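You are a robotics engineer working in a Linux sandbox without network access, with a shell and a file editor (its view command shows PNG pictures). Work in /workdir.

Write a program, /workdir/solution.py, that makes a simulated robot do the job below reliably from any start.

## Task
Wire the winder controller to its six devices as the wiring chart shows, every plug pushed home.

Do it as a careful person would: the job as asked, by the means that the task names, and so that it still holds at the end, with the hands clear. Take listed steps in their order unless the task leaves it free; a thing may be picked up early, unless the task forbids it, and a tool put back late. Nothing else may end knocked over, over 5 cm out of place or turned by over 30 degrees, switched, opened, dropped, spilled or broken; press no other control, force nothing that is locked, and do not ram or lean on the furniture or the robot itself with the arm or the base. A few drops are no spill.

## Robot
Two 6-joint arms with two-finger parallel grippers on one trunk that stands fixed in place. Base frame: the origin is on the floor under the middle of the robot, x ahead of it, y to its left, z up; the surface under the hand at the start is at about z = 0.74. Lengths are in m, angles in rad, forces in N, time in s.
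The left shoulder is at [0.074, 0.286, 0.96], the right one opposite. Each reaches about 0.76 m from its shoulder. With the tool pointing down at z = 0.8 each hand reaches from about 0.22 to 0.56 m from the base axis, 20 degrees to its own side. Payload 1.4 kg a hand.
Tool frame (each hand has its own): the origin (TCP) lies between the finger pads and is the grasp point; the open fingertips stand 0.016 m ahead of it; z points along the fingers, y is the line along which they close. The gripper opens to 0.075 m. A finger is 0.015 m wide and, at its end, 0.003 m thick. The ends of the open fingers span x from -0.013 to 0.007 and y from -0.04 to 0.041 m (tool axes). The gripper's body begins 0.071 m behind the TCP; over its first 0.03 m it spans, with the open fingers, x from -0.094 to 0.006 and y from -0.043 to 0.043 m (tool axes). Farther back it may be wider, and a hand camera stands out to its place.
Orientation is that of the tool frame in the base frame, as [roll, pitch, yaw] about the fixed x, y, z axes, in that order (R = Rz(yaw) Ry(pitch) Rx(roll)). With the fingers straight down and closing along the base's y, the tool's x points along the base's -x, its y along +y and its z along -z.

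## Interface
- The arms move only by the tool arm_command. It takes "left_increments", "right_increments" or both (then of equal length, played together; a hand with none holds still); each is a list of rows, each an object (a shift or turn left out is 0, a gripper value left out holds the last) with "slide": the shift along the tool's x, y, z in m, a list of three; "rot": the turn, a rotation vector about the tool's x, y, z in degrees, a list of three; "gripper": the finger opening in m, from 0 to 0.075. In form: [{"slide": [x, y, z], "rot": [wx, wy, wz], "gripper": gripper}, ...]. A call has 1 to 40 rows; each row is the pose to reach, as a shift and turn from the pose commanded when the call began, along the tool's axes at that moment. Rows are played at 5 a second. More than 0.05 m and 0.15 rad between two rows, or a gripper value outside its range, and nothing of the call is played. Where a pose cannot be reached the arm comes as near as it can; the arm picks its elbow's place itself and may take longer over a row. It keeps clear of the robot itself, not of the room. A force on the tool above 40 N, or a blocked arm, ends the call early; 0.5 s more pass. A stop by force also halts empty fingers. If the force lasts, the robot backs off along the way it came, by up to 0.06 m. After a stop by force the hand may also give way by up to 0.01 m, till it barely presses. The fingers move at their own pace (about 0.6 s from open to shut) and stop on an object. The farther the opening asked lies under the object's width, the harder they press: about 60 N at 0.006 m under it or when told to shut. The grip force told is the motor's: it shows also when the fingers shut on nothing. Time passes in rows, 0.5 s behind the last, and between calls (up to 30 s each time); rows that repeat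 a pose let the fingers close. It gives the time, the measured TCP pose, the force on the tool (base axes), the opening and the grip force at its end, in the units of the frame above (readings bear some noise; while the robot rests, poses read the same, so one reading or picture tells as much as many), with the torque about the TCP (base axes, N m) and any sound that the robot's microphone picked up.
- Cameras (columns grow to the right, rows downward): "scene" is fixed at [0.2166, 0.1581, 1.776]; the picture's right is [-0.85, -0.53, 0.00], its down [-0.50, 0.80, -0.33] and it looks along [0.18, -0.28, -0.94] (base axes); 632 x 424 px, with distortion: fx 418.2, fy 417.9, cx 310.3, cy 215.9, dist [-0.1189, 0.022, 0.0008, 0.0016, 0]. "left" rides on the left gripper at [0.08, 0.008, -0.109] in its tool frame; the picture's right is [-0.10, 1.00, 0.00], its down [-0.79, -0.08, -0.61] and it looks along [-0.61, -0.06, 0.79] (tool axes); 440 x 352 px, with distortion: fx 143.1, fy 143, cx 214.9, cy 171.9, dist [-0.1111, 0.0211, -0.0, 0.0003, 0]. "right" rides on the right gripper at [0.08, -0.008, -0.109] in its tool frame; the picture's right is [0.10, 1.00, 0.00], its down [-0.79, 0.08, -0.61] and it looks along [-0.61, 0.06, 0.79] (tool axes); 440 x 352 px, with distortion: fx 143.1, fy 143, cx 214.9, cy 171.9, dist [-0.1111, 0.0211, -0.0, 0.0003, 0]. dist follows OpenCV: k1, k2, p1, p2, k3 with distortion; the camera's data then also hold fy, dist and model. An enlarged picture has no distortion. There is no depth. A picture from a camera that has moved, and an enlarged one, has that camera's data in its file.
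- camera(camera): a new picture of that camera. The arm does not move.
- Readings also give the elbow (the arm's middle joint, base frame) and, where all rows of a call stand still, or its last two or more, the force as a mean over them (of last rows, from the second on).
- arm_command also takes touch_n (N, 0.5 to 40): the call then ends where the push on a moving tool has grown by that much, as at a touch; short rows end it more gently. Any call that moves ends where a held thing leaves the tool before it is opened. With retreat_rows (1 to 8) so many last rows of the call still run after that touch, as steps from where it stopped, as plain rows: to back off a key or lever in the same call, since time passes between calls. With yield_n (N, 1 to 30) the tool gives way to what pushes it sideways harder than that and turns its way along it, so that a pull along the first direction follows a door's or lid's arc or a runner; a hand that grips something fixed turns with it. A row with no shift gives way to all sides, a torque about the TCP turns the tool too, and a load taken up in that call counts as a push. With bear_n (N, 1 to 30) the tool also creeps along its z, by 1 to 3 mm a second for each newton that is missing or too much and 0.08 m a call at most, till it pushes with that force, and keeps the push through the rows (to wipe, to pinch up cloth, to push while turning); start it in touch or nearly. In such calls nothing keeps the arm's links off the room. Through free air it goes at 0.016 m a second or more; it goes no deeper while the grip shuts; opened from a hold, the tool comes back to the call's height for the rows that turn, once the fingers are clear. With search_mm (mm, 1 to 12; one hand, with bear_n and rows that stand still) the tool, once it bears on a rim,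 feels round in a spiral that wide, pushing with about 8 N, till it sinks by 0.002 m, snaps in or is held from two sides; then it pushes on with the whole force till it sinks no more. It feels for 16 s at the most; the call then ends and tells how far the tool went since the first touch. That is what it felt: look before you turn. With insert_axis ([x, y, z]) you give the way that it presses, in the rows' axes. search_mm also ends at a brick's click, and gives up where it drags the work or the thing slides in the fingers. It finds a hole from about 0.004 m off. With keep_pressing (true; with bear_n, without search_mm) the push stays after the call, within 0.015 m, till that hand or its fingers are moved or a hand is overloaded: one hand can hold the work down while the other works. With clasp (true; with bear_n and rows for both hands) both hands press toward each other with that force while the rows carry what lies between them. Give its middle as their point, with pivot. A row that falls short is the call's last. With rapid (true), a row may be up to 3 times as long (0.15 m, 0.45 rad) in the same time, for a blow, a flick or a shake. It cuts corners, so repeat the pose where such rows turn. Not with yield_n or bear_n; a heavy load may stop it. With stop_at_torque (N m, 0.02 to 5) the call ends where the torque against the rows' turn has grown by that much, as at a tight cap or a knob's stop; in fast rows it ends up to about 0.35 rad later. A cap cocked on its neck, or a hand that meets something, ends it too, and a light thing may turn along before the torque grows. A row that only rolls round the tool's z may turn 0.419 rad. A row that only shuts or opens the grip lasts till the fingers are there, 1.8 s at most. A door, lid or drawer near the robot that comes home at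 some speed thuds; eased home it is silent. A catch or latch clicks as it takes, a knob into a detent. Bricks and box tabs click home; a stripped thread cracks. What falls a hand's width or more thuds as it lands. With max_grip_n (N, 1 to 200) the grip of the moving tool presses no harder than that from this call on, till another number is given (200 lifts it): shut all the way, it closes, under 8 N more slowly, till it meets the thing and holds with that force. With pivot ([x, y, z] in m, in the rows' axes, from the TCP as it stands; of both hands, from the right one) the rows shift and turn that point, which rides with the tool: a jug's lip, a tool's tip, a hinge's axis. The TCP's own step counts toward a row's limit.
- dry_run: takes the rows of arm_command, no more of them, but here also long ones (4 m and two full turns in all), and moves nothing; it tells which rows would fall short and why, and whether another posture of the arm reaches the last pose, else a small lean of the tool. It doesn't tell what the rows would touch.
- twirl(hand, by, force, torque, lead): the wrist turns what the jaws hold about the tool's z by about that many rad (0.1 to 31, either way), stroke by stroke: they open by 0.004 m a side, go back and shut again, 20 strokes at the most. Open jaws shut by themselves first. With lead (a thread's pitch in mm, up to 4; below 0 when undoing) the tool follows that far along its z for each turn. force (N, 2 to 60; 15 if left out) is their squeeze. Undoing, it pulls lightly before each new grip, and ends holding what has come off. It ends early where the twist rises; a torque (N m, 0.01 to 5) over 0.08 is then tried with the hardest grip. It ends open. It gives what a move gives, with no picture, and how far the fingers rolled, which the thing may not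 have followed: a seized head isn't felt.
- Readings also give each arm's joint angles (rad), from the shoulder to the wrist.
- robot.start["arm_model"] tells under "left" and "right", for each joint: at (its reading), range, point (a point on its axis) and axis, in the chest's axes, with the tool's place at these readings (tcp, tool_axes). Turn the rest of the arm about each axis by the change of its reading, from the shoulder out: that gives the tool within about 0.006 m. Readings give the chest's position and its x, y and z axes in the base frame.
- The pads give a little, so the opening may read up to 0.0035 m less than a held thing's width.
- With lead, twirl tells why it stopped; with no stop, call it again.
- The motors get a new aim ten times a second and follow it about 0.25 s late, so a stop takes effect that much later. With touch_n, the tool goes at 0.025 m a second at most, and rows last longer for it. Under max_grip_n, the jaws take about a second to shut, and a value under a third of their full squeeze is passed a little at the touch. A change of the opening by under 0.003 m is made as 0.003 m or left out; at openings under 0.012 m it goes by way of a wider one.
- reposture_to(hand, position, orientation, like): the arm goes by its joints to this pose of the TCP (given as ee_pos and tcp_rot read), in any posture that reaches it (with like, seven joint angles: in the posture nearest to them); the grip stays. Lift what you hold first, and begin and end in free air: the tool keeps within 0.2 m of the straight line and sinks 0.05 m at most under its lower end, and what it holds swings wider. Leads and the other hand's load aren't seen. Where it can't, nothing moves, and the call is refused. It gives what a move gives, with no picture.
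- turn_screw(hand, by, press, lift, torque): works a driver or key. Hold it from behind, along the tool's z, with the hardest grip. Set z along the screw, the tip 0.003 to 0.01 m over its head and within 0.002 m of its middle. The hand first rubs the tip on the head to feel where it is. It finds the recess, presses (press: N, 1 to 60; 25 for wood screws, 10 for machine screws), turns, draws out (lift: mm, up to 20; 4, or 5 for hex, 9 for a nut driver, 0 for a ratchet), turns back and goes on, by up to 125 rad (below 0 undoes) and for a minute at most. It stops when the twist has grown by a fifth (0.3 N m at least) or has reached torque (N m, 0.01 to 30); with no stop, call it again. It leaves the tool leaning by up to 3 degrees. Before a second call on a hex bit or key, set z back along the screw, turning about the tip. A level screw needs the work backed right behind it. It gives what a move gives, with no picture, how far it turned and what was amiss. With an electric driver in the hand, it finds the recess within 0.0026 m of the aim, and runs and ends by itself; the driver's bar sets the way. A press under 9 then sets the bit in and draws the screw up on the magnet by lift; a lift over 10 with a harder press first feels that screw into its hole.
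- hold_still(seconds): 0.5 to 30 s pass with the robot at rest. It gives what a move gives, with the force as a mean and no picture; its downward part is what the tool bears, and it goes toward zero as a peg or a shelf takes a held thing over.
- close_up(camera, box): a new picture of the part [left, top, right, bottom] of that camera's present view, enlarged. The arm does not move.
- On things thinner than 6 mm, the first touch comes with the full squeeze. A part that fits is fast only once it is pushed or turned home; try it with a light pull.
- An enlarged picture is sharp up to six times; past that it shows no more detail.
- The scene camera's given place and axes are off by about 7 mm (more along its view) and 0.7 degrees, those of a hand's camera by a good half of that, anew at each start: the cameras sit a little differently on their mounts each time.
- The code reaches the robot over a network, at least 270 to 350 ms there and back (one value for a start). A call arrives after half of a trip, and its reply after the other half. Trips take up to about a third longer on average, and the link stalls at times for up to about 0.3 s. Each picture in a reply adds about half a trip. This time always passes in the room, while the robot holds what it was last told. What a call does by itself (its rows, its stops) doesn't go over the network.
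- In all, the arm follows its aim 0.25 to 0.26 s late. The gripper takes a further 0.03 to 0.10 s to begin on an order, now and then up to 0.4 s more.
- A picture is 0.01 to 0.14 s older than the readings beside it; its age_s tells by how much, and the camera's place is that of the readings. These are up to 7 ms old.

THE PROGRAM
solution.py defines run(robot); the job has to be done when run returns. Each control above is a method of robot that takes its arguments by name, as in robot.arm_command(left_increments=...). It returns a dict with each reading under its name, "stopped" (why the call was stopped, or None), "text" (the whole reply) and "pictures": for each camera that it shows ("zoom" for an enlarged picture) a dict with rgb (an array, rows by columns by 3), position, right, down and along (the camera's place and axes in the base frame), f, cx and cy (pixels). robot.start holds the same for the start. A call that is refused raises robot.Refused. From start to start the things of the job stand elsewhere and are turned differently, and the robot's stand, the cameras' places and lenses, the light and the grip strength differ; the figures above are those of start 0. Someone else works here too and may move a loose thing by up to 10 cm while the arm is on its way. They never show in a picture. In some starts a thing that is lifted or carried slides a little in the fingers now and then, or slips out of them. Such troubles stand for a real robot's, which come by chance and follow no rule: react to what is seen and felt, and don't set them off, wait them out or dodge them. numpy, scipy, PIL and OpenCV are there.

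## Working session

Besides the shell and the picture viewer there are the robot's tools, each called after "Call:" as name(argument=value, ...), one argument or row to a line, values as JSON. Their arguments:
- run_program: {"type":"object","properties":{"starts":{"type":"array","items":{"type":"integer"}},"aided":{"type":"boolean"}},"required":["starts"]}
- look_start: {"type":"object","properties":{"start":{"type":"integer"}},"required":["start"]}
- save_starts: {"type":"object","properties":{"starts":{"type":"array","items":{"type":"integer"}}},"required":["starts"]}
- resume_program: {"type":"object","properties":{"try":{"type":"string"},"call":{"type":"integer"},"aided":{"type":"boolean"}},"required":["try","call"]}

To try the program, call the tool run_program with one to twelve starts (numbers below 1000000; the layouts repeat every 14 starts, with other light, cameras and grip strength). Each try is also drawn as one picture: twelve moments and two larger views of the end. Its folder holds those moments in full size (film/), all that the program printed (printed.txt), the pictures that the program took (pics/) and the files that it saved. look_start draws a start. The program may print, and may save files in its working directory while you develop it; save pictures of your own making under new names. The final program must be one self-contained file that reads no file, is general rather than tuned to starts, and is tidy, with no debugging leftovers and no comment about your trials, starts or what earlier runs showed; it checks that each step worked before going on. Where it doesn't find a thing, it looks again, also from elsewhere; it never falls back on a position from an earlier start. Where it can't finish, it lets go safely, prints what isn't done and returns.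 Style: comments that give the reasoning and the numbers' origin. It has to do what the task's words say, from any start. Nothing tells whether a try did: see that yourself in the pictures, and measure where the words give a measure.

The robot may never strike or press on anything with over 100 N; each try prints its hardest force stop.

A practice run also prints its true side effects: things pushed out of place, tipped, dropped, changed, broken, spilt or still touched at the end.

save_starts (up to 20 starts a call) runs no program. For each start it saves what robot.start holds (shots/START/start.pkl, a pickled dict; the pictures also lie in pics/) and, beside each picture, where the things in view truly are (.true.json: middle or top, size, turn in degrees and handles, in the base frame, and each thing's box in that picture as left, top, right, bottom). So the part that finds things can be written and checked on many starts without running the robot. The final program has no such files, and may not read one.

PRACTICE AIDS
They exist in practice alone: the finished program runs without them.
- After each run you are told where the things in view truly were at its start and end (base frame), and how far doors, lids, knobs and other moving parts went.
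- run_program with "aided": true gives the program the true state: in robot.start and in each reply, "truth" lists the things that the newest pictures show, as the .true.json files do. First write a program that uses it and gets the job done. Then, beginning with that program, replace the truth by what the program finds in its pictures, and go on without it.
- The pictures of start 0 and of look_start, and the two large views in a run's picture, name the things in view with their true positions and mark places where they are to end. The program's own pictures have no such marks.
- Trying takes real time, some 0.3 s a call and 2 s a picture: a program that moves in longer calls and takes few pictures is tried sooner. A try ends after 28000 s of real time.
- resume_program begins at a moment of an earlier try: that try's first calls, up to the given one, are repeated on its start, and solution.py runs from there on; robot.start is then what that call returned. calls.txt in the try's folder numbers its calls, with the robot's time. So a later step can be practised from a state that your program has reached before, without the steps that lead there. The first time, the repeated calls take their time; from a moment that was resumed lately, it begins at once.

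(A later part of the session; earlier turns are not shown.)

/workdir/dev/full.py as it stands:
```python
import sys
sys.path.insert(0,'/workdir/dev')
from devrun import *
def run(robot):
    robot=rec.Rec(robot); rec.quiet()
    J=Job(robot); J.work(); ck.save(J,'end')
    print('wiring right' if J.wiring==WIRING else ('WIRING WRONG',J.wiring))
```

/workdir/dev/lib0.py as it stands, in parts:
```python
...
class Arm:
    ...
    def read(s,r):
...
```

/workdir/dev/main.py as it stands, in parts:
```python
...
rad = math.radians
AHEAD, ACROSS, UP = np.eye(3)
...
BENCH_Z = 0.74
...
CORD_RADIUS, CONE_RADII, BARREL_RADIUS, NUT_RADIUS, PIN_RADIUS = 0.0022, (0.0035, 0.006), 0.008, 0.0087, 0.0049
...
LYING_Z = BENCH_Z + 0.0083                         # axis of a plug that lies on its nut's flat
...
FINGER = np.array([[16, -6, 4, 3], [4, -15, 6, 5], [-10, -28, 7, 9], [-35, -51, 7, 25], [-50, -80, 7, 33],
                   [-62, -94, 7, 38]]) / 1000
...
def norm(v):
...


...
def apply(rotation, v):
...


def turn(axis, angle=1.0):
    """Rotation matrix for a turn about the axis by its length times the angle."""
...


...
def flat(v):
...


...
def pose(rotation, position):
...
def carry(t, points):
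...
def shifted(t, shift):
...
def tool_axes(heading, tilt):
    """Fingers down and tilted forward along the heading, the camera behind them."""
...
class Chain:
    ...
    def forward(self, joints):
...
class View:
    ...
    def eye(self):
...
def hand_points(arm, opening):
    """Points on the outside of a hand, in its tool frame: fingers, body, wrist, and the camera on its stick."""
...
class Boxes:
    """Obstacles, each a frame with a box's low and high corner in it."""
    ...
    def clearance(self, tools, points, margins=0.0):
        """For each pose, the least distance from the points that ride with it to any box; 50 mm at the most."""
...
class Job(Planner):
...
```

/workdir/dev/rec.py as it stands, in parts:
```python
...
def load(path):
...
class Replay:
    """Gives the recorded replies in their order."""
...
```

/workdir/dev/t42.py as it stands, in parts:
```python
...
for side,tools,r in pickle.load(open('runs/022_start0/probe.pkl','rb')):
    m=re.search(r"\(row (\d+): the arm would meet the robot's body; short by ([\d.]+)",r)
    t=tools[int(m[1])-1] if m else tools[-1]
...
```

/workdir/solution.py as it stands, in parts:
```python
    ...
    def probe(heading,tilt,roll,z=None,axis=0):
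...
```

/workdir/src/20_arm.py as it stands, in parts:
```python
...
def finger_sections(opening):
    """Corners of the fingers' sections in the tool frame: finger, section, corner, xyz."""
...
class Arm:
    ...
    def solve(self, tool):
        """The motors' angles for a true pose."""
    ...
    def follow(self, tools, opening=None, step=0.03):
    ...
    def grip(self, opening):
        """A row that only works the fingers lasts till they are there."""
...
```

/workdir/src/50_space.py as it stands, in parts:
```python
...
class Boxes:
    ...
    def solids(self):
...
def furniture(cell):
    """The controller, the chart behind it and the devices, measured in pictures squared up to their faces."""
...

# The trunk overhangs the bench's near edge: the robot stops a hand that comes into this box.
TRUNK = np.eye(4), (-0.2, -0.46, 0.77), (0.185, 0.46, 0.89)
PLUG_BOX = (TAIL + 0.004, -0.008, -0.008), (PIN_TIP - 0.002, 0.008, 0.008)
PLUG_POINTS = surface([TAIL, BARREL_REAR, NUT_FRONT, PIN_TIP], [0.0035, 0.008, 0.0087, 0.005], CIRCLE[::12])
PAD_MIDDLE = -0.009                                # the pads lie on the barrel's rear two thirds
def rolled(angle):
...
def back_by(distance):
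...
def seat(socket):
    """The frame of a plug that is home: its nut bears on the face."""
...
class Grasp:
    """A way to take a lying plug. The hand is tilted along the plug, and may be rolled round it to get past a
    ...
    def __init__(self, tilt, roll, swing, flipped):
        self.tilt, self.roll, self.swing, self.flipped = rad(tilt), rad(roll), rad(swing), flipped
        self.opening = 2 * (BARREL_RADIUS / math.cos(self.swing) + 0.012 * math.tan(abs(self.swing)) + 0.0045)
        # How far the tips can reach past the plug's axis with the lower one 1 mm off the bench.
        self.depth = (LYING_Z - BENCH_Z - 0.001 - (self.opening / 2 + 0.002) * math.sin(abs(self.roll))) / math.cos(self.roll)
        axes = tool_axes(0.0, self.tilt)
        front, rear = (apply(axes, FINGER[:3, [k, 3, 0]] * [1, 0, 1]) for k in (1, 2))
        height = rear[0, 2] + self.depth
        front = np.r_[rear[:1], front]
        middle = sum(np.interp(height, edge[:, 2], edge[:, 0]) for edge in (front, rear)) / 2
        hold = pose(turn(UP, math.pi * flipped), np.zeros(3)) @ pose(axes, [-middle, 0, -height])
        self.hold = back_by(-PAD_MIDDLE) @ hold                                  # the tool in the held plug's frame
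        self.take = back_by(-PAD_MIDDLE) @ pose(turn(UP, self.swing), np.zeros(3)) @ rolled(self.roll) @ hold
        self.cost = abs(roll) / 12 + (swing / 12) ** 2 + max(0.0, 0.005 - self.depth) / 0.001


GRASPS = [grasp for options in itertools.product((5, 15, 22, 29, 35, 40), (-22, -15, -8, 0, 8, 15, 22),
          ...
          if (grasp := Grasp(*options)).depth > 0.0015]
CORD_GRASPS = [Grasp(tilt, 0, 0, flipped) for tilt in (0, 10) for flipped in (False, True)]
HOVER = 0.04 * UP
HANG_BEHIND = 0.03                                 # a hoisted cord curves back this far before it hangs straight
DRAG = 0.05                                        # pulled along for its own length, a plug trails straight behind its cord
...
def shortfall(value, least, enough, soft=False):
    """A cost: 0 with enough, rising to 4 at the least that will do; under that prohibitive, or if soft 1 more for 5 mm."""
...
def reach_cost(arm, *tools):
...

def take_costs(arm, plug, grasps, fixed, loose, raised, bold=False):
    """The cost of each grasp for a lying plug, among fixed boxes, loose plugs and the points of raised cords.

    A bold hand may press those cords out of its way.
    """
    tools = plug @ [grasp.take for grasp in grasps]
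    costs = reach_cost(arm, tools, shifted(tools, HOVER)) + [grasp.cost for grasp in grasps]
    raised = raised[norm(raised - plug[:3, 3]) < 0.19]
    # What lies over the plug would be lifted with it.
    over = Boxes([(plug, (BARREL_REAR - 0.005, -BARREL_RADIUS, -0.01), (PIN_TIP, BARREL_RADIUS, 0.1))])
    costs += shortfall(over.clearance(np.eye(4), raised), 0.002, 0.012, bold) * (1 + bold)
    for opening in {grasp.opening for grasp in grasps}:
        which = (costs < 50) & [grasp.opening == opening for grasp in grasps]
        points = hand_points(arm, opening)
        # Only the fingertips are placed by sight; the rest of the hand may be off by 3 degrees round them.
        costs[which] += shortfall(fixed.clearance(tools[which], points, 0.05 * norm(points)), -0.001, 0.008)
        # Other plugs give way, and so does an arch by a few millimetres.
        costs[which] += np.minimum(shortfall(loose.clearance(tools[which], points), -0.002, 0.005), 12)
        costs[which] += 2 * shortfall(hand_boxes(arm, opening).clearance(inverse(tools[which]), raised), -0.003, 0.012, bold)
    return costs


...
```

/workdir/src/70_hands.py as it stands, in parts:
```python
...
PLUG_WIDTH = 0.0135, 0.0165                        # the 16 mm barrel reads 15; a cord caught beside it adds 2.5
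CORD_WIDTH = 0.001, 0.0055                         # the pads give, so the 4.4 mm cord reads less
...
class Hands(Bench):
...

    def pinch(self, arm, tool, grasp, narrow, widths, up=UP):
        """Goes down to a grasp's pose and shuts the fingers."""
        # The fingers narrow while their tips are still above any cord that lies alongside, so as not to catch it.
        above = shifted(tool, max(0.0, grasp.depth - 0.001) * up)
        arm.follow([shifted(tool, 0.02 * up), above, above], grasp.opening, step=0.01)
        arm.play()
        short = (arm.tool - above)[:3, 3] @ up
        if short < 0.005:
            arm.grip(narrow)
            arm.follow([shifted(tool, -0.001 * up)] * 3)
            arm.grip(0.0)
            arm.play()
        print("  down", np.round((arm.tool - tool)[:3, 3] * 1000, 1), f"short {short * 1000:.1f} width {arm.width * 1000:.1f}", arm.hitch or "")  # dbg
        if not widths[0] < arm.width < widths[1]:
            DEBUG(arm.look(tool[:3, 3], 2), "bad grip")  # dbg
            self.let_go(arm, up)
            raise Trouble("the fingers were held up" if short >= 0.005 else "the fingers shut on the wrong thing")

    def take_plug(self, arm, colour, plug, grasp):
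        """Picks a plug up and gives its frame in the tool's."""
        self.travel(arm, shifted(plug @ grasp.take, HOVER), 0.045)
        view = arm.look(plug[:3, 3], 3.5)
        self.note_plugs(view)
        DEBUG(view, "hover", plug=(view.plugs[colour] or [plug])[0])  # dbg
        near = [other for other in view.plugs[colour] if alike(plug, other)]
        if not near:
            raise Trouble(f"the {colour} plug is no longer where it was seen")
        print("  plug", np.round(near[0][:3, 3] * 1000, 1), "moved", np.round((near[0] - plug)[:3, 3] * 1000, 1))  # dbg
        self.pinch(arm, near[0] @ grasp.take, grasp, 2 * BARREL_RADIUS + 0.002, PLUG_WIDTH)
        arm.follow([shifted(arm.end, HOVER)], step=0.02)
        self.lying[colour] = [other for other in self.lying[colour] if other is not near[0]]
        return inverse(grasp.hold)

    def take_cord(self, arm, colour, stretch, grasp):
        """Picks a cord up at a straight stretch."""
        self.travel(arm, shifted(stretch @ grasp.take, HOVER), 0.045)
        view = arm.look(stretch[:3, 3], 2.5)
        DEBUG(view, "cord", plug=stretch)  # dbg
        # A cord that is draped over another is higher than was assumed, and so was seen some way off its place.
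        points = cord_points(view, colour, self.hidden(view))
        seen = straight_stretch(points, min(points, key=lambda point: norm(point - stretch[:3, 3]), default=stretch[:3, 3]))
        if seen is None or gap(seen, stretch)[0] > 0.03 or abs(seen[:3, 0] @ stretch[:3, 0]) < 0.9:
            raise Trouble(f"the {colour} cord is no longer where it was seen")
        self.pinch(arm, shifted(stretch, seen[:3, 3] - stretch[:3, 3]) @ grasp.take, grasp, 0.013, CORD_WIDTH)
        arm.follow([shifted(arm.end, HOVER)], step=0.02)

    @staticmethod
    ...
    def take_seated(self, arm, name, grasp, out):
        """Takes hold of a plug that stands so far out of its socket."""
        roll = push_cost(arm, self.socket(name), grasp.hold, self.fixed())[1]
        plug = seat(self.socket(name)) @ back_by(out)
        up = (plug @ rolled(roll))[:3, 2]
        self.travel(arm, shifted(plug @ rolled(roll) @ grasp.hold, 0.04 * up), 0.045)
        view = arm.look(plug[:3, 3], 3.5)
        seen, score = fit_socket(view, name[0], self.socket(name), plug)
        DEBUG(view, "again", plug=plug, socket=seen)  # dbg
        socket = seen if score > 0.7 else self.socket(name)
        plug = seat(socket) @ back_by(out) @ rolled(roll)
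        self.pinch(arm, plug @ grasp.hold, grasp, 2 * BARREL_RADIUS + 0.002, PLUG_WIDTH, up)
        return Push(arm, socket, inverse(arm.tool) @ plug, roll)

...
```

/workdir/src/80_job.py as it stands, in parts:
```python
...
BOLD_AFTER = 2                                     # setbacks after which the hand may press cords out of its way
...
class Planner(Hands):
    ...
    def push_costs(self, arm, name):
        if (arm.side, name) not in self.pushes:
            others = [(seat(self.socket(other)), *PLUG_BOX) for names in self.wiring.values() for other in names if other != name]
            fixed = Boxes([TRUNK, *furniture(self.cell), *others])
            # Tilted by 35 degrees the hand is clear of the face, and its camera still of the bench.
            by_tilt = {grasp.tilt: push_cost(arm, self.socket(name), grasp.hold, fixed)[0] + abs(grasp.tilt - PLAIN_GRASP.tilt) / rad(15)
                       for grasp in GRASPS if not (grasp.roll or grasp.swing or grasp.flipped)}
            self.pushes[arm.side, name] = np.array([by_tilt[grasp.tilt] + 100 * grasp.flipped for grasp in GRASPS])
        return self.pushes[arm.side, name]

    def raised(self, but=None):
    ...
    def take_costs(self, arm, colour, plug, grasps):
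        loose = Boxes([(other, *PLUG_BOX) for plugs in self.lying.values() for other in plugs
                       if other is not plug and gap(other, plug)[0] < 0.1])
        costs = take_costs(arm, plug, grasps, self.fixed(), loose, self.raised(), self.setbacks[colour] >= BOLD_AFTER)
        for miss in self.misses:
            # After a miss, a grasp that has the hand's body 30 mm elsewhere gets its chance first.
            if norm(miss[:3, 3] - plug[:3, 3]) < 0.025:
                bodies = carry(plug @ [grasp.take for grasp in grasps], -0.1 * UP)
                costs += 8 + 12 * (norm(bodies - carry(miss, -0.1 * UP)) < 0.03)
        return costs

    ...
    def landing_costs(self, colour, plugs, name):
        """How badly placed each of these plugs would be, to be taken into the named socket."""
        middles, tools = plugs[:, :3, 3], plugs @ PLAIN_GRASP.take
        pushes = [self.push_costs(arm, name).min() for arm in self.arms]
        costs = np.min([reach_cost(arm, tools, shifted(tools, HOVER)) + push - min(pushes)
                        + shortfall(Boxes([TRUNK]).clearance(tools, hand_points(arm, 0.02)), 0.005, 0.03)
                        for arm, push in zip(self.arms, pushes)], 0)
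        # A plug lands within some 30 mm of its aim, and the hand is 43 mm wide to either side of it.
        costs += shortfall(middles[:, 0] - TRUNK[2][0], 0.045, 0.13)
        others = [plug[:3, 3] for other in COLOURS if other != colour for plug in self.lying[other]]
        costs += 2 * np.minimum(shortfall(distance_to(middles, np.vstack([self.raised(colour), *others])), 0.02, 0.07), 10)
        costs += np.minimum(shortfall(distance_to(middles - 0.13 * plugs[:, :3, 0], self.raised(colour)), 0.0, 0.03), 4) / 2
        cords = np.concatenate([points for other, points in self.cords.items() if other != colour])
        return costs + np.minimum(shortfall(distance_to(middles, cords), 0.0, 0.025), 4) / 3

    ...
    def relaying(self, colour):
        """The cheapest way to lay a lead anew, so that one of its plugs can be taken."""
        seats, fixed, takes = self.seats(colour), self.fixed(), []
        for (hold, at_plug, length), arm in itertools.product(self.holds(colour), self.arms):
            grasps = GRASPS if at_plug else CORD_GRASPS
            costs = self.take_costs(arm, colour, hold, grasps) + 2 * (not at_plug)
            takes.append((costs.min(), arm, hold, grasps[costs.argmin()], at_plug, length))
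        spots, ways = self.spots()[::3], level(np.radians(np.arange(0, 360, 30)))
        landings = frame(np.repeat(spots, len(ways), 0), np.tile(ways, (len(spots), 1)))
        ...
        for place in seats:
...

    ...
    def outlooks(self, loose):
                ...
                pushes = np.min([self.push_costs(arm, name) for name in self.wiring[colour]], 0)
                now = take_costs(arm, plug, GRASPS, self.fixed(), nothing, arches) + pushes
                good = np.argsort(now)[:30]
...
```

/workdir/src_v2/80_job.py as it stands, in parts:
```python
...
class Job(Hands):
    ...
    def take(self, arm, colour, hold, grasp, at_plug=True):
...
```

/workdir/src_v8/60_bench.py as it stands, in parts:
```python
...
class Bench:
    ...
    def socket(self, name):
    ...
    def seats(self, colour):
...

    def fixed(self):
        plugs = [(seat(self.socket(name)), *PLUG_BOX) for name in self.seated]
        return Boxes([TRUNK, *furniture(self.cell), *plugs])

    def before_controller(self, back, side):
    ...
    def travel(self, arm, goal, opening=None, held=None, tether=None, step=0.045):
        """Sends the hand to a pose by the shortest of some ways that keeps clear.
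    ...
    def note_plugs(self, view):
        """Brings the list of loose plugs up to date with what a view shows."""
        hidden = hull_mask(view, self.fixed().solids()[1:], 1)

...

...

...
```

```bash
cd /workdir; cp dev/full.py solution.py; cat runs/035_start121/log.txt | sed "s/the arm would meet the robot's body/BODY/" | cut -c1-330
```

```text
0 -35 0 right -0.28 0.757 room 0.49 xmin 0.147 ('14', "BODY", '0.0') 0.7 right hand would fall short: row 14, 15, 16, 17 (row 14: the arm would meet the robot's body; short by 0.007 m and 0.0 rad; no clear posture reaches the last pose from here; it does with the tool turned by [0.0, 0.524, 0.0] rad about the base axes)
0 -25 0 left 0.16 0.758 room 0.64 xmin 0.155 ('13', "BODY", '0.0') 0.7 
0 -12 0 left 0.04 0.757 room 0.75 xmin 0.164 ('12', "BODY", '0.0') 0.7 
0 0 0 right -0.0 0.757 room 0.88 xmin 0.171 ('12', "BODY", '0.0') 0.7 
0 20 0 right -0.0 0.757 room 0.71 xmin 0.336 ('1', "BODY", '0.07') 0.9 
0 35 0 right -0.04 0.756 room 0.59 xmin 0.374 ('1', "BODY", '0.175') 0.9 
20 -35 0 left 0.12 0.757 room 0.58 xmin 0.156 ('13', "BODY", '0.0') 1.2 
20 -25 0 left 0.04 0.758 room 0.7 xmin 0.164 ('12', "BODY", '0.0') 0.7 
20 -12 0 right -0.08 0.757 room 0.74 xmin 0.171 ('12', "BODY", '0.0') 0.7 
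20 0 0 right -0.0 0.757 room 0.86 xmin 0.181 ('11', "BODY", '0.0') 0.7 
20 20 0 right 0.08 0.757 room 1.04 xmin 0.343 ('1', "BODY", '0.122') 0.9 
20 35 0 right 0.08 0.756 room 0.98 xmin 0.399 ('1', "BODY", '0.227') 1.0 
35 -35 0 left 0.04 0.757 room 0.7 xmin 0.164 ('12', "BODY", '0.0') 0.7 
35 -25 0 right -0.2 0.758 room 0.62 xmin 0.17 ('12', "BODY", '0.0') 0.7 
35 -12 0 right -0.12 0.757 room 0.74 xmin 0.178 ('11', "BODY", '0.0') 0.7 
35 0 0 right -0.04 0.757 room 0.87 xmin 0.188 ('10', "BODY", '0.0') 0.7 
35 20 0 right 0.08 0.757 room 1.11 xmin 0.338 ('1', "BODY", '0.14') 0.9 
35 35 0 right 0.12 0.756 room 1.08 xmin 0.407 ('1', "BODY", '0.279') 0.9 
50 -35 0 right -0.28 0.757 room 0.59 xmin 0.172 ('12', "BODY", '0.0') 0.7 
50 -25 0 right -0.2 0.758 room 0.65 xmin 0.178 ('11', "BODY", '0.0') 0.7 
50 -12 0 right -0.12 0.757 room 0.77 xmin 0.185 ('10', "BODY", '0.0') 0.7 
50 0 0 right -0.04 0.757 room 0.89 xmin 0.193 ('9', "BODY", '0.0') 1.2 
50 20 0 right 0.08 0.757 room 1.08 xmin 0.254 ('3', "BODY", '0.0') 0.9 
50 35 0 right 0.16 0.756 room 1.19 xmin 0.414 ('1', "BODY", '0.314') 1.0 
65 -35 0 right -0.24 0.757 room 0.63 xmin 0.182 ('11', "BODY", '0.0') 0.8 
65 -25 0 right -0.2 0.758 room 0.67 xmin 0.186 ('10', "BODY", '0.0') 0.7 
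65 -12 0 right -0.12 0.757 room 0.78 xmin 0.191 ('10', "BODY", '0.0') 0.7 
65 0 0 right -0.04 0.757 room 0.9 xmin 0.198 ('9', "BODY", '0.0') 0.8 
65 20 0 right 0.08 0.757 room 1.06 xmin 0.224 ('6', "BODY", '0.0') 0.8 
65 35 0 right 0.16 0.756 room 1.16 xmin 0.23 ('6', "BODY", '0.0') 0.9 
90 -35 0 right -0.2 0.757 room 0.72 xmin 0.205 ('8', "BODY", '0.0') 0.8 
90 -25 0 right -0.16 0.758 room 0.77 xmin 0.207 ('8', "BODY", '0.0') 0.7 
90 -12 0 right -0.08 0.757 room 0.8 xmin 0.207 ('8', "BODY", '0.0') 0.7 
90 0 0 right -0.04 0.757 room 0.9 xmin 0.207 ('8', "BODY", '0.0') 0.8 
90 20 0 right 0.08 0.757 room 1.06 xmin 0.207 ('8', "BODY", '0.0') 0.8 
90 35 0 right 0.16 0.756 room 1.15 xmin 0.205 ('8', "BODY", '0.0') 1.6 
-35 -35 0 right -0.04 0.757 room 0.7 xmin 0.165 ('12', "BODY", '0.0') 0.8 
-35 -25 0 left 0.2 0.758 room 0.62 xmin 0.169 ('12', "BODY", '0.0') 0.7 
-35 -12 0 left 0.12 0.757 room 0.74 xmin 0.178 ('11', "BODY", '0.0') 0.9 
-35 0 0 left 0.04 0.757 room 0.87 xmin 0.187 ('10', "BODY", '0.0') 0.9 
-35 20 0 left -0.08 0.757 room 1.12 xmin 0.338 ('1', "BODY", '0.14') 0.9 
-35 35 0 left -0.12 0.756 room 1.08 xmin 0.407 ('1', "BODY", '0.279') 1.1 
-50 -35 0 right -0.32 0.757 room 0.59 xmin 0.174 ('11', "BODY", '0.0') 0.7 
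-50 -25 0 left 0.2 0.758 room 0.66 xmin 0.178 ('11', "BODY", '0.0') 0.7 
-50 -12 0 left 0.12 0.757 room 0.77 xmin 0.185 ('10', "BODY", '0.0') 0.8 
-50 0 0 left 0.04 0.757 room 0.89 xmin 0.193 ('9', "BODY", '0.0') 0.7 
-50 20 0 left -0.08 0.757 room 1.08 xmin 0.253 ('4', "BODY", '0.0') 0.8 
-50 35 0 left -0.16 0.756 room 1.19 xmin 0.415 ('1', "BODY", '0.314') 1.0 
-90 -35 0 left 0.2 0.757 room 0.72 xmin 0.205 ('8', "BODY", '0.0') 0.7 
-90 -25 0 left 0.16 0.758 room 0.77 xmin 0.207 ('8', "BODY", '0.0') 1.3 
-90 -12 0 left 0.08 0.757 room 0.8 xmin 0.207 ('8', "BODY", '0.0') 0.8 
-90 0 0 left 0.04 0.757 room 0.9 xmin 0.207 ('8', "BODY", '0.0') 0.9 
-90 20 0 left -0.08 0.757 room 1.06 xmin 0.207 ('8', "BODY", '0.0') 0.8 
-90 35 0 left -0.16 0.756 room 1.15 xmin 0.205 ('8', "BODY", '0.0') 0.8 
135 -35 0 right -0.12 0.757 room 0.83 xmin 0.288 ('1', "BODY", '0.122') 0.9 
135 -25 0 right -0.08 0.758 room 0.87 xmin 0.285 ('1', "BODY", '0.087') 0.9 
135 -12 0 right -0.0 0.757 room 0.85 xmin 0.266 ('2', "BODY", '0.0') 0.9 
135 0 0 right 0.04 0.757 room 0.82 xmin 0.256 ('3', "BODY", '0.0') 0.8 
135 20 0 right 0.12 0.757 room 0.78 xmin 0.235 ('5', "BODY", '0.0') 0.8 
135 35 0 right 0.12 0.756 room 0.73 xmin 0.217 ('7', "BODY", '0.0') 0.8 
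180 -35 0 left -0.2 0.757 room 0.3 xmin 0.655 ('1', 'joint 6 at its end (1 is at the shoulder)', '1.449') 0.7 
180 -25 0 left -0.2 0.758 room 0.27 xmin 0.659 ('1', 'joint 6 at its end (1 is at the shoulder)', '1.449') 0.7 
180 -12 0 left -0.2 0.757 room 0.22 xmin 0.664 ('1', 'joint 6 at its end (1 is at the shoulder)', '1.466') 0.7 
180 0 0 left -0.16 0.757 room 0.14 xmin 0.638 ('1', 'joint 6 at its end (1 is at the shoulder)', '1.431') 1.2 
180 20 0 no reach 0.01
180 35 0 no reach -0.18
90 -30 12 right -0.2 0.759 room 0.63 xmin 0.202 ('9', "BODY", '0.0') 0.8 
90 -30 24 right -0.28 0.76 room 0.55 xmin 0.197 ('9', "BODY", '0.0') 0.9 
90 -30 36 right -0.32 0.76 room 0.5 xmin 0.188 ('10', "BODY", '0.0') 0.9 
90 -15 12 right -0.16 0.759 room 0.71 xmin 0.198 ('9', "BODY", '0.0') 0.7 
90 -15 24 right -0.2 0.76 room 0.58 xmin 0.184 ('10', "BODY", '0.0') 0.7 
90 -15 36 right -0.32 0.76 room 0.5 xmin 0.174 ('11', "BODY", '0.0') 0.7 
90 0 12 right -0.08 0.758 room 0.8 xmin 0.192 ('10', "BODY", '0.0') 0.8 
90 0 24 right -0.12 0.759 room 0.63 xmin 0.175 ('11', "BODY", '0.0') 0.7 
90 0 36 right -0.28 0.759 room 0.49 xmin 0.165 ('12', "BODY", '0.0') 0.7 
90 15 12 right 0.04 0.759 room 0.92 xmin 0.188 ('10', "BODY", '0.0') 0.7 
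90 15 24 right -0.04 0.759 room 0.79 xmin 0.173 ('11', "BODY", '0.0') 0.7 
90 15 36 right -0.12 0.759 room 0.55 xmin 0.167 ('12', "BODY", '0.0') 0.8 
90 35 12 right 0.16 0.758 room 1.02 xmin 0.19 ('10', "BODY", '0.0') 0.9 
90 35 24 right 0.12 0.758 room 0.88 xmin 0.176 ('11', "BODY", '0.0') 1.3 
90 35 36 right 0.12 0.759 room 0.71 xmin 0.169 ('12', "BODY", '0.0') 0.8 
65 -30 12 right -0.24 0.759 room 0.58 xmin 0.174 ('11', "BODY", '0.0') 0.7 
65 -30 24 right -0.32 0.76 room 0.54 xmin 0.167 ('12', "BODY", '0.0') 0.8 
65 -30 36 left 0.12 0.76 room 0.43 xmin 0.161 ('13', "BODY", '0.0') 0.7 
65 -15 12 right -0.16 0.759 room 0.69 xmin 0.179 ('11', "BODY", '0.0') 0.7 
65 -15 24 right -0.2 0.76 room 0.58 xmin 0.171 ('12', "BODY", '0.0') 0.7 
65 -15 36 right -0.32 0.76 room 0.44 xmin 0.163 ('12', "BODY", '0.0') 0.7 
65 0 12 right -0.04 0.758 room 0.84 xmin 0.185 ('10', "BODY", '0.0') 0.8 
65 0 24 right -0.08 0.759 room 0.75 xmin 0.174 ('11', "BODY", '0.0') 0.7 
65 0 36 right -0.12 0.759 room 0.59 xmin 0.168 ('12', "BODY", '0.0') 0.9 
65 15 12 right 0.08 0.759 room 1.04 xmin 0.202 ('9', "BODY", '0.0') 0.8 
65 15 24 right 0.08 0.759 room 0.98 xmin 0.185 ('10', "BODY", '0.0') 0.8 
65 15 36 right 0.08 0.759 room 0.87 xmin 0.172 ('12', "BODY", '0.0') 0.8 
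65 35 12 right 0.16 0.758 room 1.1 xmin 0.222 ('7', "BODY", '0.0') 1.5 
65 35 24 right 0.16 0.758 room 1.05 xmin 0.214 ('7', "BODY", '0.0') 1.0 
65 35 36 right 0.2 0.759 room 0.94 xmin 0.206 ('8', "BODY", '0.0') 0.8 
50 -30 12 right -0.28 0.759 room 0.56 xmin 0.169 ('12', "BODY", '0.0') 0.7 
50 -30 24 left 0.16 0.76 room 0.51 xmin 0.163 ('12', "BODY", '0.0') 0.8 
50 -30 36 right -0.36 0.76 room 0.31 xmin 0.159 ('13', "BODY", '0.0') 1.1 
50 -15 12 right -0.16 0.759 room 0.66 xmin 0.175 ('11', "BODY", '0.0') 0.8 
50 -15 24 right -0.16 0.76 room 0.6 xmin 0.169 ('12', "BODY", '0.0') 0.7 
50 -15 36 right -0.2 0.76 room 0.46 xmin 0.164 ('12', "BODY", '0.0') 0.7 
50 0 12 right -0.0 0.758 room 0.85 xmin 0.185 ('10', "BODY", '0.0') 0.8 
50 0 24 right -0.0 0.759 room 0.83 xmin 0.189 ('10', "BODY", '0.0') 0.8 
50 0 36 right -0.04 0.759 room 0.78 xmin 0.175 ('11', "BODY", '0.0') 0.7 
50 15 12 right 0.08 0.759 room 1.06 xmin 0.234 ('5', "BODY", '0.0') 0.9 
50 15 24 right 0.12 0.759 room 1.02 xmin 0.219 ('7', "BODY", '0.0') 0.9 
50 15 36 right 0.12 0.759 room 0.94 xmin 0.207 ('8', "BODY", '0.0') 1.3 
50 35 12 right 0.16 0.758 room 1.09 xmin 0.399 ('1', "BODY", '0.279') 1.1 
50 35 24 right 0.2 0.758 room 1.11 xmin 0.393 ('1', "BODY", '0.244') 1.0 
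50 35 36 right 0.2 0.759 room 1.09 xmin 0.245 ('4', "BODY", '0.0') 1.1 
115 -30 12 right -0.16 0.759 room 0.71 xmin 0.246 ('4', "BODY", '0.0') 1.0 
115 -30 24 right -0.2 0.76 room 0.61 xmin 0.24 ('5', "BODY", '0.0') 1.1 
115 -30 36 right -0.28 0.76 room 0.57 xmin 0.234 ('5', "BODY", '0.0') 1.0 
115 -15 12 right -0.12 0.759 room 0.73 xmin 0.237 ('5', "BODY", '0.0') 1.1 
115 -15 24 right -0.2 0.76 room 0.64 xmin 0.227 ('6', "BODY", '0.0') 0.8 
115 -15 36 right -0.28 0.76 room 0.51 xmin 0.215 ('7', "BODY", '0.0') 1.0 
115 0 12 right -0.08 0.758 room 0.77 xmin 0.226 ('6', "BODY", '0.0') 1.0 
115 0 24 right -0.16 0.759 room 0.63 xmin 0.21 ('8', "BODY", '0.0') 1.1 
115 0 36 right -0.24 0.759 room 0.48 xmin 0.197 ('9', "BODY", '0.0') 1.2 
115 15 12 right -0.04 0.759 room 0.81 xmin 0.214 ('7', "BODY", '0.0') 1.0 
115 15 24 right -0.12 0.759 room 0.62 xmin 0.194 ('9', "BODY", '0.0') 1.0 
115 15 36 right -0.2 0.759 room 0.41 xmin 0.179 ('11', "BODY", '0.0') 1.3 
115 35 12 right 0.08 0.758 room 0.91 xmin 0.192 ('10', "BODY", '0.0') 0.8 
115 35 24 right -0.04 0.758 room 0.69 xmin 0.174 ('11', "BODY", '0.0') 0.8 
115 35 36 right -0.08 0.759 room 0.38 xmin 0.166 ('12', "BODY", '0.0') 0.8 
0 -20 0 left 0.08 0.74 room 0.7 xmin 0.152 ('14', "BODY", '0.0') 0.8 
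0 -20 0 right -0.12 0.75 room 0.69 xmin 0.156 ('13', "BODY", '0.0') 0.9 
0 -20 0 right -0.12 0.76 room 0.69 xmin 0.159 ('13', "BODY", '0.0') 0.7 
0 -20 0 left 0.12 0.77 room 0.66 xmin 0.162 ('13', "BODY", '0.0') 0.9 
0 -20 0 left 0.12 0.78 room 0.63 xmin 0.167 ('12', "BODY", '0.0') 0.7 
0 -20 0 left 0.12 0.79 room 0.6 xmin 0.171 ('12', "BODY", '0.0') 0.7 
0 -20 0 left 0.16 0.8 room 0.6 xmin 0.174 ('11', "BODY", '0.0') 0.7 
0 -20 0 left 0.16 0.81 room 0.57 xmin 0.177 ('11', "BODY", '0.0') 1.0 
0 -20 0 right -0.2 0.82 room 0.55 xmin 0.178 ('11', "BODY", '0.0') 0.7 
0 -20 0 left 0.2 0.83 room 0.51 xmin 0.178 ('11', "BODY", '0.0') 0.7 
0 -20 0 right -0.32 0.84 room 0.49 xmin 0.184 ('10', "BODY", '0.0') 1.2 
0 -20 0 right -0.32 0.85 room 0.45 xmin 0.184 ('10', "BODY", '0.0') 0.7 
0 -20 0 right -0.32 0.86 room 0.41 xmin 0.183 ('11', "BODY", '0.0') 0.7 
0 -20 0 right -0.32 0.87 room 0.38 xmin 0.178 ('11', "BODY", '0.0') 0.7 
0 -20 0 right -0.32 0.88 room 0.34 xmin 0.172 ('12', "BODY", '0.0') 0.7 
0 -20 0 right -0.32 0.89 room 0.3 xmin 0.167 ('12', "BODY", '0.0') 0.7 
0 -20 0 right -0.32 0.9 room 0.26 xmin 0.159 ('13', "BODY", '0.0') 0.8 
90 0 0 right -0.04 0.76 room 0.9 xmin 0.207 ('8', "BODY", '0.0') 0.9 
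90 0 0 right -0.04 0.77 room 0.9 xmin 0.207 ('8', "BODY", '0.0') 1.0 
90 0 0 right -0.04 0.78 room 0.87 xmin 0.207 ('8', "BODY", '0.0') 0.8 
90 0 0 right -0.04 0.79 room 0.84 xmin 0.197 ('9', "BODY", '0.0') 0.8 
90 0 0 right -0.04 0.8 room 0.81 xmin 0.196 ('9', "BODY", '0.0') 0.9 
90 0 0 right -0.08 0.81 room 0.78 xmin 0.194 ('10', "BODY", '0.0') 0.7 
90 0 0 right -0.08 0.82 room 0.79 xmin 0.19 ('10', "BODY", '0.0') 1.0 
90 0 0 right -0.08 0.83 room 0.76 xmin 0.186 ('10', "BODY", '0.0') 1.2 
90 0 0 right -0.08 0.84 room 0.72 xmin 0.18 ('11', "BODY", '0.0') 0.7 
90 0 0 right -0.12 0.85 room 0.7 xmin 0.178 ('11', "BODY", '0.0') 0.8 
90 0 0 right -0.12 0.86 room 0.68 xmin 0.175 ('11', "BODY", '0.0') 0.9 
90 0 0 right -0.12 0.87 room 0.64 xmin 0.173 ('11', "BODY", '0.0') 0.9 
90 0 0 right -0.16 0.88 room 0.61 xmin None None 0.7 
90 0 0 right -0.12 0.89 room 0.57 xmin None None 0.8 
90 0 0 right -0.12 0.9 room 0.53 xmin None None 0.8 
0 0 0 left -0.0 0.76 room 0.88 xmin 0.171 ('12', "BODY", '0.0') 0.8 
0 0 0 left -0.0 0.77 room 0.85 xmin 0.171 ('12', "BODY", '0.0') 0.8 
0 0 0 left -0.0 0.78 room 0.82 xmin 0.171 ('12', "BODY", '0.0') 1.0 
0 0 0 left 0.04 0.79 room 0.81 xmin 0.171 ('12', "BODY", '0.0') 0.8 
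0 0 0 left 0.04 0.8 room 0.82 xmin 0.171 ('12', "BODY", '0.0') 0.7 
180 45 0 no reach -0.35
180 50 0 no reach -0.41
180 55 0 no reach -0.5
```

```bash
cd /workdir/dev; cat > t79.py <<'EOF'
from devrun import *
P=pickle.load(open('/workdir/runs/035_start121/probe.pkl','rb'))
R=rec.Replay('/workdir/runs/035_start121/calls.pkl',0); J=Job(R); arms={a.side:a for a in J.arms}
P=[p for p in P if p[7] and 'body' in p[8] and p[7]<0.27]
def pred(p,xf,z0,z1):
    pts=hand_points(arms[p[3]],0.013)
    xs=np.arange(0.3,0.1,-0.001); tools=pose(p[6],[[x,p[4],p[5]] for x in xs])
    c=Boxes([(np.eye(4),(-0.2,-0.46,z0),(xf,0.46,z1))]).clearance(tools,pts)
    return xs[(c<0).argmax()] if (c<0).any() else 0.1
for xf,z0,z1 in ((0.164,0.8,0.86),(0.164,0.79,0.865),(0.164,0.8,0.87),(0.166,0.8,0.865)):
    e=np.array([pred(p,xf,z0,z1)-p[7] for p in P])*1000
    print(xf,z0,z1,'pct',np.percentile(e,[0,5,25,50,75,95,100]).round(1))
for p in P:
    e=(pred(p,0.164,0.8,0.865)-p[7])*1000
    if abs(e)>3.5: print(p[:4],round(p[4],2),round(p[5],3),round(p[7],3),round(e))
EOF
python t79.py
```

```text
0.164 0.8 0.86 pct [-72.  -10.1  -0.    3.    7.   33.   86. ]
0.164 0.79 0.865 pct [-67.   -5.    1.    4.    7.   34.3  86. ]
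0.164 0.8 0.87 pct [-67.   -8.1  -0.    4.    7.2  46.4  86. ]
0.166 0.8 0.865 pct [-67.   -7.1   2.    5.    9.   36.3  88. ]
(0, -35, 0, 'right') -0.28 0.757 0.147 -6
(0, -25, 0, 'left') 0.16 0.758 0.155 -4
(0, 0, 0, 'right') -0.0 0.757 0.171 86
(20, 0, 0, 'right') -0.0 0.757 0.181 72
(35, -25, 0, 'right') -0.2 0.758 0.17 4
(35, -12, 0, 'right') -0.12 0.757 0.178 6
(35, 0, 0, 'right') -0.04 0.757 0.188 55
(50, -35, 0, 'right') -0.28 0.757 0.172 7
(50, -25, 0, 'right') -0.2 0.758 0.178 7
(50, -12, 0, 'right') -0.12 0.757 0.185 9
(50, 0, 0, 'right') -0.04 0.757 0.193 34
(50, 20, 0, 'right') 0.08 0.757 0.254 -4
(65, -35, 0, 'right') -0.24 0.757 0.182 9
(65, -25, 0, 'right') -0.2 0.758 0.186 9
(65, -12, 0, 'right') -0.12 0.757 0.191 10
(65, 0, 0, 'right') -0.04 0.757 0.198 9
(-35, -25, 0, 'left') 0.2 0.758 0.169 5
(-35, -12, 0, 'left') 0.12 0.757 0.178 6
(-35, 0, 0, 'left') 0.04 0.757 0.187 54
(-50, -35, 0, 'right') -0.32 0.757 0.174 5
(-50, -25, 0, 'left') 0.2 0.758 0.178 7
(-50, -12, 0, 'left') 0.12 0.757 0.185 9
(-50, 0, 0, 'left') 0.04 0.757 0.193 33
(-50, 20, 0, 'left') -0.08 0.757 0.253 -4
(135, -12, 0, 'right') -0.0 0.757 0.266 8
(135, 0, 0, 'right') 0.04 0.757 0.256 5
(135, 20, 0, 'right') 0.12 0.757 0.235 7
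(135, 35, 0, 'right') 0.12 0.756 0.217 7
(90, -30, 12, 'right') -0.2 0.759 0.202 -4
(90, -30, 24, 'right') -0.28 0.76 0.197 -8
(90, -30, 36, 'right') -0.32 0.76 0.188 -4
(90, -15, 24, 'right') -0.2 0.76 0.184 6
(90, -15, 36, 'right') -0.32 0.76 0.174 5
(90, 0, 24, 'right') -0.12 0.759 0.175 4
(90, 15, 12, 'right') 0.04 0.759 0.188 7
(90, 15, 24, 'right') -0.04 0.759 0.173 8
(90, 35, 12, 'right') 0.16 0.758 0.19 7
(90, 35, 24, 'right') 0.12 0.758 0.176 9
(90, 35, 36, 'right') 0.12 0.759 0.169 5
(65, -30, 12, 'right') -0.24 0.759 0.174 8
(65, -30, 24, 'right') -0.32 0.76 0.167 5
(65, -15, 12, 'right') -0.16 0.759 0.179 8
(65, -15, 24, 'right') -0.2 0.76 0.171 4
(65, -15, 36, 'right') -0.32 0.76 0.163 4
(65, 0, 12, 'right') -0.04 0.758 0.185 9
(65, 0, 24, 'right') -0.08 0.759 0.174 7
(65, 15, 24, 'right') 0.08 0.759 0.185 5
(65, 15, 36, 'right') 0.08 0.759 0.172 6
(65, 35, 36, 'right') 0.2 0.759 0.206 -17
(50, -30, 12, 'right') -0.28 0.759 0.169 5
(50, -30, 24, 'left') 0.16 0.76 0.163 5
(50, -15, 12, 'right') -0.16 0.759 0.175 6
(50, -15, 24, 'right') -0.16 0.76 0.169 4
(50, 0, 12, 'right') -0.0 0.758 0.185 26
(50, 0, 24, 'right') -0.0 0.759 0.189 7
(50, 0, 36, 'right') -0.04 0.759 0.175 8
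(50, 15, 12, 'right') 0.08 0.759 0.234 -4
(50, 35, 36, 'right') 0.2 0.759 0.245 -24
(115, -30, 12, 'right') -0.16 0.759 0.246 4
(115, -30, 36, 'right') -0.28 0.76 0.234 -5
(115, -15, 12, 'right') -0.12 0.759 0.237 4
(115, -15, 24, 'right') -0.2 0.76 0.227 5
(115, -15, 36, 'right') -0.28 0.76 0.215 7
(115, 0, 12, 'right') -0.08 0.758 0.226 5
(115, 0, 24, 'right') -0.16 0.759 0.21 7
(115, 0, 36, 'right') -0.24 0.759 0.197 6
(115, 15, 12, 'right') -0.04 0.759 0.214 5
(115, 15, 24, 'right') -0.12 0.759 0.194 7
(115, 15, 36, 'right') -0.2 0.759 0.179 4
(115, 35, 12, 'right') 0.08 0.758 0.192 8
(115, 35, 24, 'right') -0.04 0.758 0.174 6
(0, -20, 0, 'left') 0.08 0.74 0.152 65
(0, -20, 0, 'right') -0.12 0.75 0.156 40
(0, -20, 0, 'right') -0.12 0.76 0.159 -4
(0, -20, 0, 'left') 0.12 0.77 0.162 -4
(0, -20, 0, 'left') 0.12 0.78 0.167 -6
(0, -20, 0, 'left') 0.12 0.79 0.171 -4
(0, -20, 0, 'left') 0.16 0.8 0.174 -5
(0, -20, 0, 'left') 0.16 0.81 0.177 -5
(0, -20, 0, 'right') -0.2 0.82 0.178 -5
(0, -20, 0, 'left') 0.2 0.83 0.178 -5
(0, -20, 0, 'right') -0.32 0.84 0.184 -11
(0, -20, 0, 'right') -0.32 0.85 0.184 -11
(0, -20, 0, 'right') -0.32 0.86 0.183 -10
(0, -20, 0, 'right') -0.32 0.87 0.178 -5
(0, -20, 0, 'right') -0.32 0.88 0.172 -9
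(0, -20, 0, 'right') -0.32 0.89 0.167 -67
(0, -20, 0, 'right') -0.32 0.9 0.159 -59
(90, 0, 0, 'right') -0.04 0.79 0.197 11
(90, 0, 0, 'right') -0.04 0.8 0.196 12
(90, 0, 0, 'right') -0.08 0.81 0.194 11
(90, 0, 0, 'right') -0.08 0.82 0.19 8
(90, 0, 0, 'right') -0.08 0.83 0.186 4
(90, 0, 0, 'right') -0.08 0.84 0.18 4
(0, 0, 0, 'left') -0.0 0.76 0.171 84
```

```bash
cd /workdir; rm -rf src_v9; cp -r src src_v9; python - <<'EOF'
import re
def sub(f,a,b,n=1):
    s=open(f).read(); assert s.count(a)>=1,(f,a); assert n==0 or s.count(a)==n,(f,a,s.count(a)); open(f,'w').write(s.replace(a,b))
f='src/50_space.py'
sub(f,'''# The trunk overhangs the bench's near edge: the robot stops a hand that comes into this box.
TRUNK = np.eye(4), (-0.2, -0.46, 0.77), (0.185, 0.46, 0.89)
''','''# The trunk overhangs the bench's near edge. Dry runs tell that the robot stops a hand whose place, as read,
# comes into these boxes: the trunk's plate and the shoulders' seats. A hand on its way gives them a wide berth.
TRUNK = Boxes([(np.eye(4), (-0.2, -0.46, 0.795), (0.164, 0.46, 0.865)),
               *((np.eye(4), (-0.2, y - 0.06, 0.82), (0.174, y + 0.06, 0.89)) for y in (-0.286, 0.286))])
BERTH = np.eye(4), (-0.2, -0.46, 0.77), (0.185, 0.46, 0.89)
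''')
sub(f,'''        self.opening = 2 * (BARREL_RADIUS / math.cos(self.swing) + 0.012 * math.tan(abs(self.swing)) + 0.0045)
''','''        self.opening = 2 * (BARREL_RADIUS / math.cos(self.swing) + 0.012 * math.tan(abs(self.swing)) + 0.0045)
        self.narrow = 2 * BARREL_RADIUS + 0.002
''')
sub(f,'''        self.take = back_by(-PAD_MIDDLE) @ pose(turn(UP, self.swing), np.zeros(3)) @ rolled(self.roll) @ hold
        self.cost = abs(roll) / 12 + (swing / 12) ** 2 + max(0.0, 0.005 - self.depth) / 0.001

''','''        askew = pose(turn(UP, self.swing), np.zeros(3)) @ rolled(self.roll)
        self.take = back_by(-PAD_MIDDLE) @ askew @ hold
        self.way = askew[:3, 2]                                                  # the hand comes from there
        self.cost = abs(roll) / 12 + (swing / 12) ** 2 + max(0.0, 0.005 - self.depth) / 0.001


class CordGrasp:
    """A way to take a lying cord with the fingertips. Turned well off its line and tilted backward,
    the hand gets at a cord beside the trunk; the closing fingers kink the cord into line."""
    depth = LYING_Z - BENCH_Z - 0.001

    def __init__(self, tilt, swing, flipped):
        self.tilt, self.roll, self.swing, self.flipped = rad(tilt), 0.0, rad(swing), flipped
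        self.narrow = 2 * ((CORD_RADIUS + 0.0045) / math.cos(self.swing) + 0.006 * math.tan(abs(self.swing)))
        self.opening = max(self.narrow, 0.025)
        axes = tool_axes(math.pi * flipped, self.tilt)
        tips = apply(axes, FINGER[0, [[1, 3, 0], [2, 3, 0]]] * [1, 0, 1])
        self.hold = pose(axes, -flat(tips.mean(0)) - (tips[:, 2].min() + self.depth) * UP)
        self.take = pose(turn(UP, self.swing), np.zeros(3)) @ self.hold
        self.way = -self.take[:3, 2] if tilt < 0 else UP
        self.cost = 2 + (swing / 25) ** 2

''')
sub(f,'''CORD_GRASPS = [Grasp(tilt, 0, 0, flipped) for tilt in (0, 10) for flipped in (False, True)]
HOVER = 0.04 * UP
''','''# Tilted backward by 28 degrees, the gripper's body is still 20 mm off the bench.
CORD_GRASPS = [CordGrasp(tilt, swing, flipped) for flipped in (False, True)
               for tilt, swing in ((0, 0), (10, 0), *((-28, side * swing) for side in (1, -1) for swing in (35, 50, 62)))]
HOVER = 0.04 * UP
''')
sub(f,'''def take_costs(arm, plug, grasps, fixed, loose, raised, bold=False):''','''def hovering(plug, grasp):
    """The tool's pose before it goes down to take something."""
    return plug @ shifted(grasp.take, norm(HOVER) * grasp.way)


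def take_costs(arm, plug, grasps, fixed, loose, raised, bold=False):''')
sub(f,'''    costs = reach_cost(arm, tools, shifted(tools, HOVER)) + [grasp.cost for grasp in grasps]
''','''    costs = reach_cost(arm, tools, shifted(tools, norm(HOVER) * apply(plug[:3, :3], [grasp.way for grasp in grasps])))
    costs += [grasp.cost for grasp in grasps]
''')
sub(f,'''        # Other plugs give way, and so''','''        if plug[0, 3] < BERTH[2][0] + 0.17 and which.any():
            costs[which] += shortfall(TRUNK.clearance(arm.chain.forward(arm.solve(tools[which])), points), -0.002, 0.015)
        # Other plugs give way, and so''')
f='src/60_bench.py'
sub(f,'''    def fixed(self):
        plugs = [(seat(self.socket(name)), *PLUG_BOX) for name in self.seated]
        return Boxes([TRUNK, *furniture(self.cell), *plugs])
''','''    def fixed(self, berth=True):
        plugs = [(seat(self.socket(name)), *PLUG_BOX) for name in self.seated]
        return Boxes([*[BERTH] * berth, *furniture(self.cell), *plugs])
''')
sub(f,"self.fixed().solids()[1:]","self.fixed(berth=False).solids()")
f='src/80_job.py'
sub(f,"fixed = Boxes([TRUNK, *furniture","fixed = Boxes([BERTH, *furniture")
sub(f,"Boxes([TRUNK]).clearance","Boxes([BERTH]).clearance")
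sub(f,"TRUNK[2][0]","BERTH[2][0]")
sub(f,"take_costs(arm, plug, grasps, self.fixed(), loose, self.raised(), self.setbacks[colour] >= BOLD_AFTER)","take_costs(arm, plug, grasps, self.fixed(berth=False), loose, self.raised(), self.setbacks[colour] >= BOLD_AFTER)")
sub(f,"GRASPS, self.fixed(), nothing, arches)","GRASPS, self.fixed(berth=False), nothing, arches)")
sub(f,"costs = self.take_costs(arm, colour, hold, grasps) + 2 * (not at_plug)","costs = self.take_costs(arm, colour, hold, grasps)")
f='src/70_hands.py'
sub(f,'''    def pinch(self, arm, tool, grasp, narrow, widths, up=UP):''','''    def pinch(self, arm, tool, grasp, widths, up):''')
sub(f,"            arm.grip(narrow)\n","            arm.grip(grasp.narrow)\n")
sub(f,"self.travel(arm, shifted(plug @ grasp.take, HOVER), 0.045)","self.travel(arm, hovering(plug, grasp), 0.045)")
sub(f,'''        self.pinch(arm, near[0] @ grasp.take, grasp, 2 * BARREL_RADIUS + 0.002, PLUG_WIDTH)
        arm.follow([shifted(arm.end, HOVER)], step=0.02)
''','''        self.lift(arm, near[0], grasp, PLUG_WIDTH)
''')
sub(f,"self.travel(arm, shifted(stretch @ grasp.take, HOVER), 0.045)","self.travel(arm, hovering(stretch, grasp), max(0.045, grasp.opening))")
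sub(f,'''        self.pinch(arm, shifted(stretch, seen[:3, 3] - stretch[:3, 3]) @ grasp.take, grasp, 0.013, CORD_WIDTH)
        arm.follow([shifted(arm.end, HOVER)], step=0.02)
''','''        self.lift(arm, shifted(stretch, seen[:3, 3] - stretch[:3, 3]), grasp, CORD_WIDTH)
''')
sub(f,'''    def take_plug(self, arm, colour, plug, grasp):''','''    def lift(self, arm, lying, grasp, widths):
        """Takes what lies on the bench with this frame, and draws the hand back the way it came."""
        up = lying[:3, :3] @ grasp.way
        self.pinch(arm, lying @ grasp.take, grasp, widths, up)
        arm.follow([shifted(arm.end, norm(HOVER) * up)], step=0.02)

    def take_plug(self, arm, colour, plug, grasp):''')
sub(f,"self.pinch(arm, plug @ grasp.hold, grasp, 2 * BARREL_RADIUS + 0.002, PLUG_WIDTH, up)","self.pinch(arm, plug @ grasp.hold, grasp, PLUG_WIDTH, up)")
EOF
sh dev/build.sh; cd dev; python - <<'EOF'
from devrun import *
for g in CORD_GRASPS[:8]: print(np.degrees([g.tilt,g.swing]),round(g.opening,4),round(g.narrow,4),g.way,g.take[:3,3], carry(g.take,finger_sections(0)[0,:2,[0,2]].reshape(-1,3)).round(4).tolist())
g=Grasp(0,0,0,False); print(g.take[:3,3],g.depth)
EOF
cat t56.py
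```

```text
[0. 0.] 0.025 0.0134 [0. 0. 1.] [-0.001   0.      0.0087] [[0.005, 0.0, -0.0073], [0.014, 0.0, 0.0047], [-0.005, 0.0, -0.0073], [-0.007, 0.0, 0.0047]]
[10.  0.] 0.025 0.0134 [0. 0. 1.] [-0.0038  0.      0.0092] [[0.0049, 0.0, -0.0056], [0.0117, 0.0, 0.0078], [-0.0049, 0.0, -0.0073], [-0.009, 0.0, 0.0042]]
[-28.  35.] 0.025 0.0248 [0.3846 0.2693 0.8829] [0.0054 0.0038 0.0096] [[0.0036, 0.0025, -0.0073], [0.0147, 0.0103, -0.0009], [-0.0036, -0.0025, -0.0026], [-0.0004, -0.0003, 0.0089]]
[-28.  50.] 0.0351 0.0351 [0.3018 0.3596 0.8829] [0.0043 0.0051 0.0096] [[0.0028, 0.0034, -0.0073], [0.0116, 0.0138, -0.0009], [-0.0028, -0.0034, -0.0026], [-0.0004, -0.0004, 0.0089]]
[-28.  62.] 0.0511 0.0511 [0.2204 0.4145 0.8829] [0.0031 0.0059 0.0096] [[0.0021, 0.0039, -0.0073], [0.0084, 0.0159, -0.0009], [-0.0021, -0.0039, -0.0026], [-0.0003, -0.0005, 0.0089]]
[-28. -35.] 0.025 0.0248 [ 0.3846 -0.2693  0.8829] [ 0.0054 -0.0038  0.0096] [[0.0036, -0.0025, -0.0073], [0.0147, -0.0103, -0.0009], [-0.0036, 0.0025, -0.0026], [-0.0004, 0.0003, 0.0089]]
[-28. -50.] 0.0351 0.0351 [ 0.3018 -0.3596  0.8829] [ 0.0043 -0.0051  0.0096] [[0.0028, -0.0034, -0.0073], [0.0116, -0.0138, -0.0009], [-0.0028, 0.0034, -0.0026], [-0.0004, 0.0004, 0.0089]]
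[-28. -62.] 0.0511 0.0511 [ 0.2204 -0.4145  0.8829] [ 0.0031 -0.0059  0.0096] [[0.0021, -0.0039, -0.0073], [0.0084, -0.0159, -0.0009], [-0.0021, 0.0039, -0.0026], [-0.0003, 0.0005, 0.0089]]
[-0.0121  0.      0.0087] 0.007299999999999974
from devrun import *
import main,re
main.DEBUG=lambda *a,**k:None
for a in sys.argv[1:]:
    run,c=a.split('/'); n=int(re.search(f'checkpoint {c} after call (\\d+)',open(f'/workdir/runs/{run}/log.txt').read())[1])
    R=rec.Replay(f'/workdir/runs/{run}/calls.pkl',n)
    J=fresh(ck.load(f'/workdir/runs/{run}/{c}.ck',R)); J.search=lambda *a:None
    J.look_round(); print(run,c,n,list(J.seated.values()),dict(J.setbacks)); s=J.next_step()
    print('  ->',s and (type(s).__name__,s.colour,s.arm.side,round(s.cost,1),np.round(np.degrees([s.grasp.tilt,s.grasp.roll,s.grasp.swing])),s.grasp.flipped,s.hold[:2,3],getattr(s,'length',None)))
```

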